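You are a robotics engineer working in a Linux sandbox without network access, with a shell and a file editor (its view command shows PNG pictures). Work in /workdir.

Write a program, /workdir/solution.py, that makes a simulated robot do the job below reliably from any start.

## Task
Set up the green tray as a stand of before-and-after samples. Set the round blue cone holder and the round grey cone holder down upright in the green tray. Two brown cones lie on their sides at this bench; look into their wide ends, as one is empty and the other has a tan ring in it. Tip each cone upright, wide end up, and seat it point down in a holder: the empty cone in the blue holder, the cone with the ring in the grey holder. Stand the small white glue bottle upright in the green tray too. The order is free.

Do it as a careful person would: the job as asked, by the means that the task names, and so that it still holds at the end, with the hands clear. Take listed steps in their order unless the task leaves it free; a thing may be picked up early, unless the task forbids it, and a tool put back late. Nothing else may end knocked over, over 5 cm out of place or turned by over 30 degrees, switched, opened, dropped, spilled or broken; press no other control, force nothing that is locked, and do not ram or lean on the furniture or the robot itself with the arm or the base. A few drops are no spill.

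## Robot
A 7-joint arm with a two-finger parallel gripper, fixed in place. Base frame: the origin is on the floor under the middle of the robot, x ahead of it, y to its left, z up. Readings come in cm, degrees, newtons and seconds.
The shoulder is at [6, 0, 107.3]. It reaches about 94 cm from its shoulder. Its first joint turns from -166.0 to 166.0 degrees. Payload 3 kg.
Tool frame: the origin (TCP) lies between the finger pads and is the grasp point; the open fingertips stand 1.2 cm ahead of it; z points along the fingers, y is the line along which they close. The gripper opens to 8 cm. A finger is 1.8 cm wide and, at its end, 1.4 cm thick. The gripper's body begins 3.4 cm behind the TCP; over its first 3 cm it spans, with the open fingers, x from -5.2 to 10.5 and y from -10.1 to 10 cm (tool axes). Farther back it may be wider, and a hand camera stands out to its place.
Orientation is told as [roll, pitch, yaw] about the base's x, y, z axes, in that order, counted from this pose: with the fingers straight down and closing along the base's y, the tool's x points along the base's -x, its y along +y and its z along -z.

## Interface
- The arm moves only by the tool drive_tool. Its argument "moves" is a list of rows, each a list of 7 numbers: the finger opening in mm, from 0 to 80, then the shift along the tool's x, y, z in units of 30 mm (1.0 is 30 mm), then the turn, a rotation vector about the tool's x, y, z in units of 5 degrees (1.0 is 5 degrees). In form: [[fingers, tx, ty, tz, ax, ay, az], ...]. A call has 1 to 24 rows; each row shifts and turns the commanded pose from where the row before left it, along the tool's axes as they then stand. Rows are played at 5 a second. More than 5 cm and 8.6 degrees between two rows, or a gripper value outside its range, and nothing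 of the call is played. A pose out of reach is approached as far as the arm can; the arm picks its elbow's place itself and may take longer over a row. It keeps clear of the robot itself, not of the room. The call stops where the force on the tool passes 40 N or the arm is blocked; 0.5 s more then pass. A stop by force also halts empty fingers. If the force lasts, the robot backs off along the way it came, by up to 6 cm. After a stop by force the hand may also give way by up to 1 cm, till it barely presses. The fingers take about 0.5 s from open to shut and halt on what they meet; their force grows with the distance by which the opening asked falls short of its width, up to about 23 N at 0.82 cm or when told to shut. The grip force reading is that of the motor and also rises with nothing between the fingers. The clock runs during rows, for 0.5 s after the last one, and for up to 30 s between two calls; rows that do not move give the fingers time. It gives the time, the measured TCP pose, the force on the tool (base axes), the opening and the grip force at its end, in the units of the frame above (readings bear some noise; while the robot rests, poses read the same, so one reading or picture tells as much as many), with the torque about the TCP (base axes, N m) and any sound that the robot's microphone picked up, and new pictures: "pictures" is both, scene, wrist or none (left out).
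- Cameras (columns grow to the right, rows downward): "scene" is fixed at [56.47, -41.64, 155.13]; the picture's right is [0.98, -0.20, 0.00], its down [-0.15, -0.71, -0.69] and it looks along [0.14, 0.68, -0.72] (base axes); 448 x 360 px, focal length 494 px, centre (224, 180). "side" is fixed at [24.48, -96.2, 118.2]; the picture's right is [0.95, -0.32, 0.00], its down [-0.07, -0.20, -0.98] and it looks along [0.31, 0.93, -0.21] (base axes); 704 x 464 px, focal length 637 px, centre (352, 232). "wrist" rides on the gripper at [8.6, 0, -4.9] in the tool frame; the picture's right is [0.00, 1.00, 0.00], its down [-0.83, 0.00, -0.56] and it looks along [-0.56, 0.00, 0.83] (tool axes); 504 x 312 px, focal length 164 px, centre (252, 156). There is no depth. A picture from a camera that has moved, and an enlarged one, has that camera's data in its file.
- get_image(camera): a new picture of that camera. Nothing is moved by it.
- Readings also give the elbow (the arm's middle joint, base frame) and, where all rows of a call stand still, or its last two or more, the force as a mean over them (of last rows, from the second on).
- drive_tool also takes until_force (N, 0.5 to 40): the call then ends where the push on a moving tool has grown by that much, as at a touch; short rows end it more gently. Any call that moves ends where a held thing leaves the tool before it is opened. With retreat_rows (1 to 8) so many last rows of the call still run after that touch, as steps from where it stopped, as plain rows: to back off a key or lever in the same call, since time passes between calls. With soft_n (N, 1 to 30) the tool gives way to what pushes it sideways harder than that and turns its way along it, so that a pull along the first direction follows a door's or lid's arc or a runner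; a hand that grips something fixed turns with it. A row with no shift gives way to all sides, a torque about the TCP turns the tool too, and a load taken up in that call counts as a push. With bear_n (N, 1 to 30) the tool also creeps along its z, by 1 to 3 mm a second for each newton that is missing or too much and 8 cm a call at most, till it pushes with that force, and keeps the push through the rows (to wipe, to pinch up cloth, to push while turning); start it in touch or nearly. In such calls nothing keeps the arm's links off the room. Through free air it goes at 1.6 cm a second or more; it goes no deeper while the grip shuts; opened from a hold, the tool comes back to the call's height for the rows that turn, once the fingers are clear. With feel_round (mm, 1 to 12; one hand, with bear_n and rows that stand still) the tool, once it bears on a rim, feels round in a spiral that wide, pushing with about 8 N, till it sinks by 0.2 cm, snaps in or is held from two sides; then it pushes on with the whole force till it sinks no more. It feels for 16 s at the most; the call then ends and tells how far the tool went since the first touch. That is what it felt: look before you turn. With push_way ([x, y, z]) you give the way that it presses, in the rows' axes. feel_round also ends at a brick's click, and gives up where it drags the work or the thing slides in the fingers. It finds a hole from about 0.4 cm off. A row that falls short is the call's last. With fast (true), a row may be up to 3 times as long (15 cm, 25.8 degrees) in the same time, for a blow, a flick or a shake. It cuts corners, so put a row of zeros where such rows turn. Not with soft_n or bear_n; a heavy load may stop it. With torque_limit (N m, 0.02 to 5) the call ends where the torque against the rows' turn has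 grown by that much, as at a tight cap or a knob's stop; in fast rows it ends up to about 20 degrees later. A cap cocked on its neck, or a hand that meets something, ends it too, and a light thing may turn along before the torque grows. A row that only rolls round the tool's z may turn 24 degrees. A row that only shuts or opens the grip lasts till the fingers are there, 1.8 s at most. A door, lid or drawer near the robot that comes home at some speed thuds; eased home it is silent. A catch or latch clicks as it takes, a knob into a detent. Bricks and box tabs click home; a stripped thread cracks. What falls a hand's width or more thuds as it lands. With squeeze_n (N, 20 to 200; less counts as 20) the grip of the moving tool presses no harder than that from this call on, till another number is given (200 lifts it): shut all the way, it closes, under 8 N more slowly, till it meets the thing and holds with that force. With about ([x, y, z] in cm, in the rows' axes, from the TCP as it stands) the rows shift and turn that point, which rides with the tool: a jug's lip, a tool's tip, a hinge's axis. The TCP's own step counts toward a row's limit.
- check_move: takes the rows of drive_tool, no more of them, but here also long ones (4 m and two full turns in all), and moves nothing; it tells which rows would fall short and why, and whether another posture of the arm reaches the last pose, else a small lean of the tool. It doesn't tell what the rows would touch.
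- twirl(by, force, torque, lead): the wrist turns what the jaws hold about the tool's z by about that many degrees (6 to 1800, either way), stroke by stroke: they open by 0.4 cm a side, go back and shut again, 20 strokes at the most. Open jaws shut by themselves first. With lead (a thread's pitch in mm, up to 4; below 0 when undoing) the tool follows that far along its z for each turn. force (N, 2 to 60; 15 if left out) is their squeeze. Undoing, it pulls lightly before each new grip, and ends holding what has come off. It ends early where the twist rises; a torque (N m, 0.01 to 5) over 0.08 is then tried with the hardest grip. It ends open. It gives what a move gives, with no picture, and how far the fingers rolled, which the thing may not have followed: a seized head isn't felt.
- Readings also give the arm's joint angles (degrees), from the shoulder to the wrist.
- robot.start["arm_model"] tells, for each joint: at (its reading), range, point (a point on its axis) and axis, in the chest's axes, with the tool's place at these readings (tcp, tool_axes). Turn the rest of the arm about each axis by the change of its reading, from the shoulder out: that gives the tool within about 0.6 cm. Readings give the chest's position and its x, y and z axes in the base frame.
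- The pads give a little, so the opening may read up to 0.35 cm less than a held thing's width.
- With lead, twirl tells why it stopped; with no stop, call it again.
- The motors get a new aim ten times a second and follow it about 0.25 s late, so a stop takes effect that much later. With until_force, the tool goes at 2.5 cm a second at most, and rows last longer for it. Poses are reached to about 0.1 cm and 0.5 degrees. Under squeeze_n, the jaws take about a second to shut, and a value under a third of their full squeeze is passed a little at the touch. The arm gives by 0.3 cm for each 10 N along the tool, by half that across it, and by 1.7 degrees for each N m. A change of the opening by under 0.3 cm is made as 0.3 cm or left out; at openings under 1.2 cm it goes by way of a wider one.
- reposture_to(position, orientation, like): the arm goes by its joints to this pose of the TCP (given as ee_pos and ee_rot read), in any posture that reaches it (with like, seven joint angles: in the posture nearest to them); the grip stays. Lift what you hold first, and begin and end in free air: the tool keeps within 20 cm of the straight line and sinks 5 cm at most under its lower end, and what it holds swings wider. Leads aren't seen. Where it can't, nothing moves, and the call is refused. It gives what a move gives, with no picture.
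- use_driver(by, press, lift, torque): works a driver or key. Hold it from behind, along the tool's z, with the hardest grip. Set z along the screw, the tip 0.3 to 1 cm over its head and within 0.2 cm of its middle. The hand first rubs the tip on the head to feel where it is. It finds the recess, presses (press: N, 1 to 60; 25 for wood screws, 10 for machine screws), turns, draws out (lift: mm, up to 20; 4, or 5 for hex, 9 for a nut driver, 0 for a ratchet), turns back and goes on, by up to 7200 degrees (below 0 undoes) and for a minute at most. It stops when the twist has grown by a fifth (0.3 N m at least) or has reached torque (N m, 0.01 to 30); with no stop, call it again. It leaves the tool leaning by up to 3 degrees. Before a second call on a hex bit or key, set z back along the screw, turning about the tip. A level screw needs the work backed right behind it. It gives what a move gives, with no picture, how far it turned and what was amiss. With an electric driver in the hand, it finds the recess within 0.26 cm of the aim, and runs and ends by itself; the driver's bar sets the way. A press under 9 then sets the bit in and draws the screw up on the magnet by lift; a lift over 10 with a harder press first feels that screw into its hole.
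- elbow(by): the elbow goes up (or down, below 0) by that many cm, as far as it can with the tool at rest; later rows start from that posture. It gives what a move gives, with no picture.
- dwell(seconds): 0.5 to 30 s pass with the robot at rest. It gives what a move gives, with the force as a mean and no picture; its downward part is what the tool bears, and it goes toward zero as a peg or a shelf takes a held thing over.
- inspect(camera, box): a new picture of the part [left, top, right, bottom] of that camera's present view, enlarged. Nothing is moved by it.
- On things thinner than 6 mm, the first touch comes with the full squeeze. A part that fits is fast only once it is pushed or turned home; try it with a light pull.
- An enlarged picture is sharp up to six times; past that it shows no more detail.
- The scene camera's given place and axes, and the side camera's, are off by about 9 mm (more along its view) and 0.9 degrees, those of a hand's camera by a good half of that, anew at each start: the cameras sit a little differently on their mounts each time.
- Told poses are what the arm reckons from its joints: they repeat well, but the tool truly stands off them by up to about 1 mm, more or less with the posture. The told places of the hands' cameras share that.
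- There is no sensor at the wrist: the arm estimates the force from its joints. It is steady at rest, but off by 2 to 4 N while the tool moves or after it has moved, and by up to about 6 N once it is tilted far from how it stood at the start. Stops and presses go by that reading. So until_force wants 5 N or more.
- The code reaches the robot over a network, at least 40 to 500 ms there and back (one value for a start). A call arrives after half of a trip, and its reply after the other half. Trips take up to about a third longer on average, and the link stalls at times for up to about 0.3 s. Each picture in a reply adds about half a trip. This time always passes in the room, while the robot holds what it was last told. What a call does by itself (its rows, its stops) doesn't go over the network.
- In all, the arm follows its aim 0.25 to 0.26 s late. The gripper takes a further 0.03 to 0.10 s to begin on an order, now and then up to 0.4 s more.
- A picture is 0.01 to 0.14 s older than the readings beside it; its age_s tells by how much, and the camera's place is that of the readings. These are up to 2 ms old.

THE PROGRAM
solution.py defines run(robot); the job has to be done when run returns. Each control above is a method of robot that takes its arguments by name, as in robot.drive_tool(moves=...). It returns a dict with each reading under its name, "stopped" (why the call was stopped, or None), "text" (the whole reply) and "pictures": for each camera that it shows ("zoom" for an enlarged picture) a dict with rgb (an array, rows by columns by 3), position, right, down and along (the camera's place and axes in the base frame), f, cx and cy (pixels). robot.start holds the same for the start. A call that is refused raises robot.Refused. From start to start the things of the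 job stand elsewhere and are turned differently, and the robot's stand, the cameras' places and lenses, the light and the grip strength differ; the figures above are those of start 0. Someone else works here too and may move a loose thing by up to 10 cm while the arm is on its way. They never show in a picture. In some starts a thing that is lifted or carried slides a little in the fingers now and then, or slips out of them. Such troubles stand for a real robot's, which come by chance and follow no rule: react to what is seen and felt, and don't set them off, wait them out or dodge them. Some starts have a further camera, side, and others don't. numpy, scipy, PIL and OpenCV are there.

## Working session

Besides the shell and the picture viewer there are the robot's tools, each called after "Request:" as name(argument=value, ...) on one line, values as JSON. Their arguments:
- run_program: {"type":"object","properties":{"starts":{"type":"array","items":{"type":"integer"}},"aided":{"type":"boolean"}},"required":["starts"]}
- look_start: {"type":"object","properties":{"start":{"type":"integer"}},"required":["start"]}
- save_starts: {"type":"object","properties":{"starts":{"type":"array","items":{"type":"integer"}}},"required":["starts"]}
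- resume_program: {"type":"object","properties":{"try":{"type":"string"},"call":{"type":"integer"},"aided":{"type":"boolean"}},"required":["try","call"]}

Start 0 reads:
time_s: 0.0
ee_pos: [41.58, -11.02, 107.14]
ee_rot: [0.1, 0.0, -0.1]
ft_force: [0.0, 0.0, 0.0]
wrist_torque: [0.0, 0.0, 0.0]
opening: 8.01
grip_force: 0.0
joint angles: [-16.0, -31.3, -1.2, 149.3, -0.6, 62.0, -16.6]
elbow: [-3.0, 2.4, 138.6]
chest position: [0.01, -0.0, 107.3]
chest axes: [[1.0, 0.0, 0.0], [0.0, 1.0, 0.0], [0.0, 0.0, 1.0]]
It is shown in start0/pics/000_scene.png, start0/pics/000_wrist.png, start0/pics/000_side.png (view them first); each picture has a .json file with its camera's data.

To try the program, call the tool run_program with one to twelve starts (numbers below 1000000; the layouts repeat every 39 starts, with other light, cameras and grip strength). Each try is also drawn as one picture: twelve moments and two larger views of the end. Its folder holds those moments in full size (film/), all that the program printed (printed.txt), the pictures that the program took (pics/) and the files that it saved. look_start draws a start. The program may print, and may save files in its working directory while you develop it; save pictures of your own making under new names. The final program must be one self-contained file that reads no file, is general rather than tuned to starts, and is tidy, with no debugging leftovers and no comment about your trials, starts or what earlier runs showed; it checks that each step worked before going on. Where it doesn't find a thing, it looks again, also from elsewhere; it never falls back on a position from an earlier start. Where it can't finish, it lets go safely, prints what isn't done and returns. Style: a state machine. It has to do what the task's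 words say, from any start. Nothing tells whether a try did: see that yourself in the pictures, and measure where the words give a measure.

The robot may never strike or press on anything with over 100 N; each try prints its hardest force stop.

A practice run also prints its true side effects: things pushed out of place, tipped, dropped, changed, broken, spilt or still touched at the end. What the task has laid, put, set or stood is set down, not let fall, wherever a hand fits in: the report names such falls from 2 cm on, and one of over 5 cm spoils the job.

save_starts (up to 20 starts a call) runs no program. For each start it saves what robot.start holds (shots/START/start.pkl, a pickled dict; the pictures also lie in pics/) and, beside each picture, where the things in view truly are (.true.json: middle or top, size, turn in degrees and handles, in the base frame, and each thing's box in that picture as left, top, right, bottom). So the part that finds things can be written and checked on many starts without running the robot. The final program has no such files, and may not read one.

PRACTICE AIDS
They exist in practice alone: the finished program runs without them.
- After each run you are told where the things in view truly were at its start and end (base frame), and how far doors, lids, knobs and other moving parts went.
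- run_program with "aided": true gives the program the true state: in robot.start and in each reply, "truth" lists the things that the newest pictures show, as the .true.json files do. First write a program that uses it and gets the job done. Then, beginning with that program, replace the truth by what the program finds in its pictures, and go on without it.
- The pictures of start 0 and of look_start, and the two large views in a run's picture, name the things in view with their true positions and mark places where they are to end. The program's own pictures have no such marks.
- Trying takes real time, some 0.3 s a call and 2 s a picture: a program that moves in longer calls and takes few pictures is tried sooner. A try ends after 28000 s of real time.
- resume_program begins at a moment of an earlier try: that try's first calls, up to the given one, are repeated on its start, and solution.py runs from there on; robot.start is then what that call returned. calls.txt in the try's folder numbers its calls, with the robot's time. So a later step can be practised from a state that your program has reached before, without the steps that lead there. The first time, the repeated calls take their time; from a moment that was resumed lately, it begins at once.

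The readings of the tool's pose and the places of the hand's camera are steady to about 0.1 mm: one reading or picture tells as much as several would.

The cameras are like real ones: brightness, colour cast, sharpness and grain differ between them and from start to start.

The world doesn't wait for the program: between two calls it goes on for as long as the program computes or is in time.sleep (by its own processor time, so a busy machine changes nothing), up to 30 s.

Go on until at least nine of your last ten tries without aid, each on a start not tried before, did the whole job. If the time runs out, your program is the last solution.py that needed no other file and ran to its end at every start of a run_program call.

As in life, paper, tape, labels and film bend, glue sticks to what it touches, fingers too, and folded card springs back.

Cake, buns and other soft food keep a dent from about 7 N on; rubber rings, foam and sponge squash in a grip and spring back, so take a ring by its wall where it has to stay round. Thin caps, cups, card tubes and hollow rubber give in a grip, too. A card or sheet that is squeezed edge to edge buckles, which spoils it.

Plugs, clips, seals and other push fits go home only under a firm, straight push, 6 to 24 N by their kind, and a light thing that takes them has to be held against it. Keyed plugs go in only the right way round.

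```bash
cd /workdir; ls -laR . | head -50; cat start0/pics/*.json; nproc; free -g; python3 -V; python3 -c "import cv2, scipy, numpy; print(cv2.__version__, scipy.__version__, numpy.__version__)"; pip list 2>/dev/null
```

```text
.:
total 16
drwxr-xr-x  4 agent agent 4096 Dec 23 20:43 .
drwxr-xr-x 22 root  root  4096 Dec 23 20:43 ..
drwxr-xr-x  2 agent agent 4096 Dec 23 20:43 pics
drwxr-xr-x  3 agent agent 4096 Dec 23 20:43 start0

./pics:
total 8
drwxr-xr-x 2 agent agent 4096 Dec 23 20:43 .
drwxr-xr-x 4 agent agent 4096 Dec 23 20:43 ..

./start0:
total 12
drwxr-xr-x 3 agent agent 4096 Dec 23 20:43 .
drwxr-xr-x 4 agent agent 4096 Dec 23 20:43 ..
drwxr-xr-x 2 agent agent 4096 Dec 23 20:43 pics

./start0/pics:
total 992
drwxr-xr-x 2 agent agent   4096 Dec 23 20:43 .
drwxr-xr-x 3 agent agent   4096 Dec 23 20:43 ..
-rw-r--r-- 1 agent agent    196 Jan  1  1970 000_scene.json
-rw-r--r-- 1 agent agent 281246 Jan  1  1970 000_scene.png
-rw-r--r-- 1 agent agent    194 Jan  1  1970 000_side.json
-rw-r--r-- 1 agent agent 481121 Jan  1  1970 000_side.png
-rw-r--r-- 1 agent agent    193 Jan  1  1970 000_wrist.json
-rw-r--r-- 1 agent agent 227589 Jan  1  1970 000_wrist.png
{"position": [56.47, -41.64, 155.13], "right": [0.9789, -0.2044, 0.0], "down": [-0.1476, -0.7066, -0.692], "along": [0.1415, 0.6774, -0.7219], "f": 494.5, "cx": 224.0, "cy": 180.0, "age_s": 0.048}{"position": [24.48, -96.2, 118.2], "right": [0.9477, -0.3191, 0.0], "down": [-0.0683, -0.2028, -0.9768], "along": [0.3117, 0.9258, -0.214], "f": 637.4, "cx": 352.0, "cy": 232.0, "age_s": 0.035}{"position": [32.95, -10.96, 111.95], "right": [0.001, 1.0, 0.0006], "down": [0.8268, -0.0012, 0.5624], "along": [0.5624, -0.0001, -0.8268], "f": 164.1, "cx": 252.0, "cy": 156.0, "age_s": 0.05}2
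               total        used        free      shared  buff/cache   available
Mem:               3           0           3           0           0           3
Swap:              0           0           0
Python 3.13.15
4.12.0 1.16.1 2.3.5
```

View /workdir/start0/pics/000_scene.png

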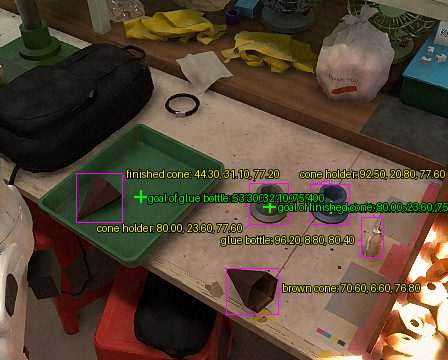

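View /workdir/start0/pics/000_wrist.png

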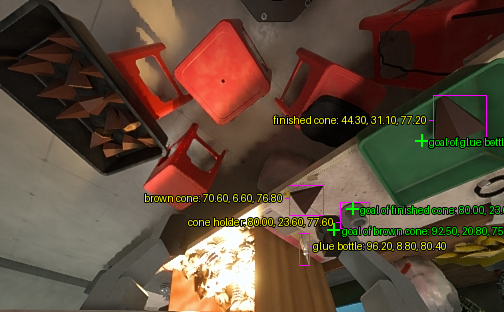

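View /workdir/start0/pics/000_side.png

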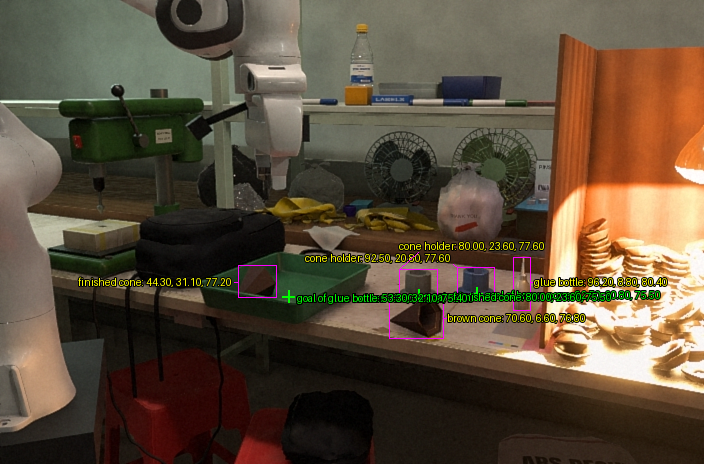

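Request:
save_starts(starts=[0,1,2,3,4,5,6,7,8,9,10,11,12,13,14,15,16,17,18,19])

```text
shots/0: start.pkl, pics/000_scene.true.json, pics/000_wrist.true.json, pics/000_side.true.json
shots/1: start.pkl, pics/000_scene.true.json, pics/000_wrist.true.json, pics/000_side.true.json
shots/2: start.pkl, pics/000_scene.true.json, pics/000_wrist.true.json, pics/000_side.true.json
shots/3: start.pkl, pics/000_scene.true.json, pics/000_wrist.true.json, pics/000_side.true.json
shots/4: start.pkl, pics/000_scene.true.json, pics/000_wrist.true.json, pics/000_side.true.json
shots/5: start.pkl, pics/000_scene.true.json, pics/000_wrist.true.json, pics/000_side.true.json
shots/6: start.pkl, pics/000_scene.true.json, pics/000_wrist.true.json, pics/000_side.true.json
shots/7: start.pkl, pics/000_scene.true.json, pics/000_wrist.true.json, pics/000_side.true.json
shots/8: start.pkl, pics/000_scene.true.json, pics/000_wrist.true.json, pics/000_side.true.json
shots/9: start.pkl, pics/000_scene.true.json, pics/000_wrist.true.json, pics/000_side.true.json
shots/10: start.pkl, pics/000_scene.true.json, pics/000_wrist.true.json, pics/000_side.true.json
shots/11: start.pkl, pics/000_scene.true.json, pics/000_wrist.true.json, pics/000_side.true.json
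shots/12: start.pkl, pics/000_scene.true.json, pics/000_wrist.true.json, pics/000_side.true.json
shots/13: start.pkl, pics/000_scene.true.json, pics/000_wrist.true.json, pics/000_side.true.json
shots/14: start.pkl, pics/000_scene.true.json, pics/000_wrist.true.json, pics/000_side.true.json
shots/15: start.pkl, pics/000_scene.true.json, pics/000_wrist.true.json, pics/000_side.true.json
shots/16: start.pkl, pics/000_scene.true.json, pics/000_wrist.true.json, pics/000_side.true.json
shots/17: start.pkl, pics/000_scene.true.json, pics/000_wrist.true.json, pics/000_side.true.json
shots/18: start.pkl, pics/000_scene.true.json, pics/000_wrist.true.json, pics/000_side.true.json
shots/19: start.pkl, pics/000_scene.true.json, pics/000_wrist.true.json, pics/000_side.true.json
```

Request:
save_starts(starts=[20,21,22,23,24,25,26,27,28,29,30,31,32,33,34,35,36,37,38])

```text
shots/20: start.pkl, pics/000_scene.true.json, pics/000_wrist.true.json, pics/000_side.true.json
shots/21: start.pkl, pics/000_scene.true.json, pics/000_wrist.true.json, pics/000_side.true.json
shots/22: start.pkl, pics/000_scene.true.json, pics/000_wrist.true.json, pics/000_side.true.json
shots/23: start.pkl, pics/000_scene.true.json, pics/000_wrist.true.json, pics/000_side.true.json
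shots/24: start.pkl, pics/000_scene.true.json, pics/000_wrist.true.json, pics/000_side.true.json
shots/25: start.pkl, pics/000_scene.true.json, pics/000_wrist.true.json, pics/000_side.true.json
shots/26: start.pkl, pics/000_scene.true.json, pics/000_wrist.true.json, pics/000_side.true.json
shots/27: start.pkl, pics/000_scene.true.json, pics/000_wrist.true.json, pics/000_side.true.json
shots/28: start.pkl, pics/000_scene.true.json, pics/000_wrist.true.json, pics/000_side.true.json
shots/29: start.pkl, pics/000_scene.true.json, pics/000_wrist.true.json, pics/000_side.true.json
shots/30: start.pkl, pics/000_scene.true.json, pics/000_wrist.true.json, pics/000_side.true.json
shots/31: start.pkl, pics/000_scene.true.json, pics/000_wrist.true.json, pics/000_side.true.json
shots/32: start.pkl, pics/000_scene.true.json, pics/000_wrist.true.json, pics/000_side.true.json
shots/33: start.pkl, pics/000_scene.true.json, pics/000_wrist.true.json, pics/000_side.true.json
shots/34: start.pkl, pics/000_scene.true.json, pics/000_wrist.true.json, pics/000_side.true.json
shots/35: start.pkl, pics/000_scene.true.json, pics/000_wrist.true.json, pics/000_side.true.json
shots/36: start.pkl, pics/000_scene.true.json, pics/000_wrist.true.json, pics/000_side.true.json
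shots/37: start.pkl, pics/000_scene.true.json, pics/000_wrist.true.json, pics/000_side.true.json
shots/38: start.pkl, pics/000_scene.true.json, pics/000_wrist.true.json, pics/000_side.true.json
```

```bash
cd /workdir; ls -R shots/0; cat shots/0/pics/000_scene.true.json; echo; python3 -c "
import pickle
d=pickle.load(open('shots/0/start.pkl','rb'))
for k,v in d.items():
    if k=='pictures':
        for c,p in v.items(): print(c,{a:(b.shape if a=='rgb' else b) for a,b in p.items()})
    else: print(k,':',v)
"
```

```text
shots/0:
pics
start.pkl

shots/0/pics:
000_scene.json
000_scene.png
000_scene.true.json
000_side.json
000_side.png
000_side.true.json
000_wrist.json
000_wrist.png
000_wrist.true.json
{"time_s": 0.0, "things": [{"name": "cone holder", "centre": [92.5, 20.8, 77.6], "size": [8.4, 8.0, 5.2], "yaw": -44.0, "tilt": 0, "foot_top_z": [75.0, 80.2], "box": [310, 184, 349, 224]}, {"name": "green packing tray", "top": [53.3, 32.1, 75.4], "size": [22.8, 27.8], "yaw": -47.0}, {"name": "cone holder", "centre": [80.0, 23.6, 77.6], "size": [8.4, 8.0, 5.2], "yaw": 64.0, "tilt": 0, "foot_top_z": [75.0, 80.2], "box": [249, 183, 288, 224]}, {"name": "brown cone", "centre": [70.6, 6.6, 76.8], "size": [8.2, 7.1, 9.9], "yaw": 30.0, "tilt": 71, "foot_top_z": [71.8, 81.7], "box": [226, 268, 278, 314]}, {"name": "blue cone holder", "top": [92.5, 20.8, 75.5], "size": [3.6, 3.6], "yaw": -44.0}, {"name": "finished cone", "centre": [44.3, 31.1, 77.2], "size": [8.2, 7.1, 9.9], "yaw": 128.0, "tilt": 71, "foot_top_z": [72.2, 82.1], "box": [76, 173, 122, 222]}, {"name": "grey cone holder", "top": [80.0, 23.6, 75.5], "size": [3.6, 3.6], "yaw": 64.0}, {"name": "glue bottle", "centre": [96.2, 8.8, 80.4], "size": [3.4, 2.3, 10.8], "yaw": 178.0, "tilt": 0, "foot_top_z": [75.0, 85.8], "box":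 [361, 217, 383, 257]}]}
stopped : None
text : time_s: 0.0
ee_pos: [41.58, -11.02, 107.14]
ee_rot: [0.1, 0.0, -0.1]
ft_force: [0.0, 0.0, 0.0]
wrist_torque: [0.0, 0.0, 0.0]
opening: 8.01
grip_force: 0.0
joint angles: [-16.0, -31.3, -1.2, 149.3, -0.6, 62.0, -16.6]
elbow: [-3.0, 2.4, 138.6]
chest position: [0.01, -0.0, 107.3]
chest axes: [[1.0, 0.0, 0.0], [0.0, 1.0, 0.0], [0.0, 0.0, 1.0]]
time_s : 0.0
ee_pos : [41.58, -11.02, 107.14]
ee_rot : [0.1, 0.0, -0.1]
ft_force : [0.0, 0.0, 0.0]
wrist_torque : [0.0, 0.0, 0.0]
opening : 8.01
grip_force : 0.0
joint angles : [-16.0, -31.3, -1.2, 149.3, -0.6, 62.0, -16.6]
elbow : [-3.0, 2.4, 138.6]
chest position : [0.01, -0.0, 107.3]
chest axes : [[1.0, 0.0, 0.0], [0.0, 1.0, 0.0], [0.0, 0.0, 1.0]]
scene {'position': array([ 56.47, -41.64, 155.13]), 'right': array([ 0.9789, -0.2044,  0.    ]), 'down': array([-0.1476, -0.7066, -0.692 ]), 'along': array([ 0.1415,  0.6774, -0.7219]), 'f': 494.5, 'cx': 224.0, 'cy': 180.0, 'age_s': 0.048, 'rgb': (360, 448, 3)}
wrist {'position': array([ 32.95, -10.96, 111.95]), 'right': array([1.e-03, 1.e+00, 6.e-04]), 'down': array([ 0.8268, -0.0012,  0.5624]), 'along': array([ 5.624e-01, -1.000e-04, -8.268e-01]), 'f': 164.1, 'cx': 252.0, 'cy': 156.0, 'age_s': 0.05, 'rgb': (312, 504, 3)}
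side {'position': array([ 24.48, -96.2 , 118.2 ]), 'right': array([ 0.9477, -0.3191,  0.    ]), 'down': array([-0.0683, -0.2028, -0.9768]), 'along': array([ 0.3117,  0.9258, -0.214 ]), 'f': 637.4, 'cx': 352.0, 'cy': 232.0, 'age_s': 0.035, 'rgb': (464, 704, 3)}
arm_model : {'at': [-15.98, -31.26, -1.18, 149.26, -0.61, 61.96, -16.63], 'range': [[-164.0, 164.0], [-99.0, 99.0], [-164.0, 164.0], [6.0, 174.0], [-164.0, 164.0], [-33.0, 179.0], [-209.0, 119.0]], 'point': [[6.0, 0.0, 0.0], [6.0, 0.0, 0.0], [-9.77, 4.51, 27.01], [-3.03, 2.41, 31.29], [33.13, -8.51, 20.55], [33.13, -8.51, 20.55], [41.57, -11.03, 9.85]], 'axis': [[0.0, 0.0, 1.0], [0.2752, 0.9614, 0.0], [-0.4989, 0.1428, 0.8548], [0.292, 0.9564, 0.0107], [0.8459, -0.2531, -0.4695], [0.2872, 0.9579, 0.0012], [0.0009, 0.001, -1.0]], 'slides': [False, False, False, False, False, False, False], 'tcp': [41.58, -11.02, -0.15], 'tool_axes': [[-1.0, 0.0011, -0.0009], [0.0011, 1.0, 0.001], [0.0009, 0.001, -1.0]]}
```

```bash
cd /workdir; cat > tools.py <<'E'
import pickle, json, numpy as np, cv2
def load(s):
    d=pickle.load(open(f'/workdir/shots/{s}/start.pkl','rb'))
    return d
def truth(s):
    out={}
    T=[]
    for c in ['scene','side','wrist']:
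        try: t=json.load(open(f'/workdir/shots/{s}/pics/000_{c}.true.json'))['things']
        except FileNotFoundError: continue
        for x in t:
            key=(x['name'],tuple(x.get('centre',x.get('top'))))
            if key not in out: out[key]=x
    return list(out.values())
E
python3 -c "
from tools import *
for s in range(39):
    d=load(s)
    print('==',s,d['ee_pos'],d['ee_rot'],d['chest position'],list(d['pictures']),[ (c,p['position'].tolist(),p['f'],p['rgb'].shape[:2]) for c,p in d['pictures'].items() if c!='side'])
    for t in truth(s):
        if 'holder' in t['name'] and t['name']=='cone holder': 
            if s>2: continue
        print('   ',t['name'],t.get('centre',t.get('top')),t['size'],t['yaw'],t.get('tilt'),t.get('foot_top_z'))
" > /tmp/o.txt; head -c 28000 /tmp/o.txt
```

```text
== 0 [41.58, -11.02, 107.14] [0.1, 0.0, -0.1] [0.01, -0.0, 107.3] ['scene', 'wrist', 'side'] [('scene', [56.47, -41.64, 155.13], 494.5, (360, 448)), ('wrist', [32.95, -10.96, 111.95], 164.1, (312, 504))]
    cone holder [92.5, 20.8, 77.6] [8.4, 8.0, 5.2] -44.0 0 [75.0, 80.2]
    green packing tray [53.3, 32.1, 75.4] [22.8, 27.8] -47.0 None None
    cone holder [80.0, 23.6, 77.6] [8.4, 8.0, 5.2] 64.0 0 [75.0, 80.2]
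    brown cone [70.6, 6.6, 76.8] [8.2, 7.1, 9.9] 30.0 71 [71.8, 81.7]
    blue cone holder [92.5, 20.8, 75.5] [3.6, 3.6] -44.0 None None
    finished cone [44.3, 31.1, 77.2] [8.2, 7.1, 9.9] 128.0 71 [72.2, 82.1]
    grey cone holder [80.0, 23.6, 75.5] [3.6, 3.6] 64.0 None None
    glue bottle [96.2, 8.8, 80.4] [3.4, 2.3, 10.8] 178.0 0 [75.0, 85.8]
== 1 [9.86, 51.37, 99.91] [0.0, 0.0, 0.0] [0.01, -0.01, 107.31] ['scene', 'wrist', 'side'] [('scene', [73.15, 43.38, 150.45], 454.9, (360, 448)), ('wrist', [1.23, 51.34, 104.69], 164.1, (312, 504))]
    cone holder [32.9, 81.1, 77.6] [8.4, 8.0, 5.2] -172.0 0 [75.0, 80.2]
    green packing tray [13.0, 71.0, 75.4] [22.8, 27.8] 0.0 None None
    cone holder [33.0, 61.0, 77.6] [8.4, 8.0, 5.2] 0.0 0 [75.0, 80.2]
    brown cone [45.2, 59.6, 76.8] [8.2, 7.1, 9.9] 75.0 71 [71.8, 81.7]
    blue cone holder [32.9, 81.1, 75.5] [3.6, 3.6] -172.0 None None
    finished cone [7.6, 63.7, 77.2] [8.2, 7.1, 9.9] 175.0 71 [72.2, 82.1]
    grey cone holder [33.0, 61.0, 75.5] [3.6, 3.6] 0.0 None None
    glue bottle [50.5, 79.1, 80.4] [3.4, 2.3, 10.8] -26.0 0 [75.0, 85.8]
    green packing tray [13.0, 71.0, 77.5] [25.0, 30.0, 5.0] 0.0 0 [75.0, 80.0]Traceback (most recent call last):
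  File "<string>", line 9, in <module>
    print('   ',t['name'],t.get('centre',t.get('top')),t['size'],t['yaw'],t.get('tilt'),t.get('foot_top_z'))
                                                       ~^^^^^^^^
KeyError: 'size'
```

```bash
cd /workdir; mkdir -p v; python3 -c "
from tools import *
for k in range(4):
    ims=[]
    for s in range(k*12,k*12+12):
        if s<39:
            im=load(s)['pictures']['scene']['rgb'][:,:,::-1].copy()
            im=cv2.resize(im,(448,360))
            cv2.putText(im,str(s),(5,20),0,0.7,(0,255,255),2)
        else: im=np.zeros((360,448,3),np.uint8)
        ims.append(im)
    cv2.imwrite(f'v/scenes{k}.png',np.vstack([np.hstack(ims[i*4:i*4+4]) for i in range(3)]))
"
```

```text
(no output)
```

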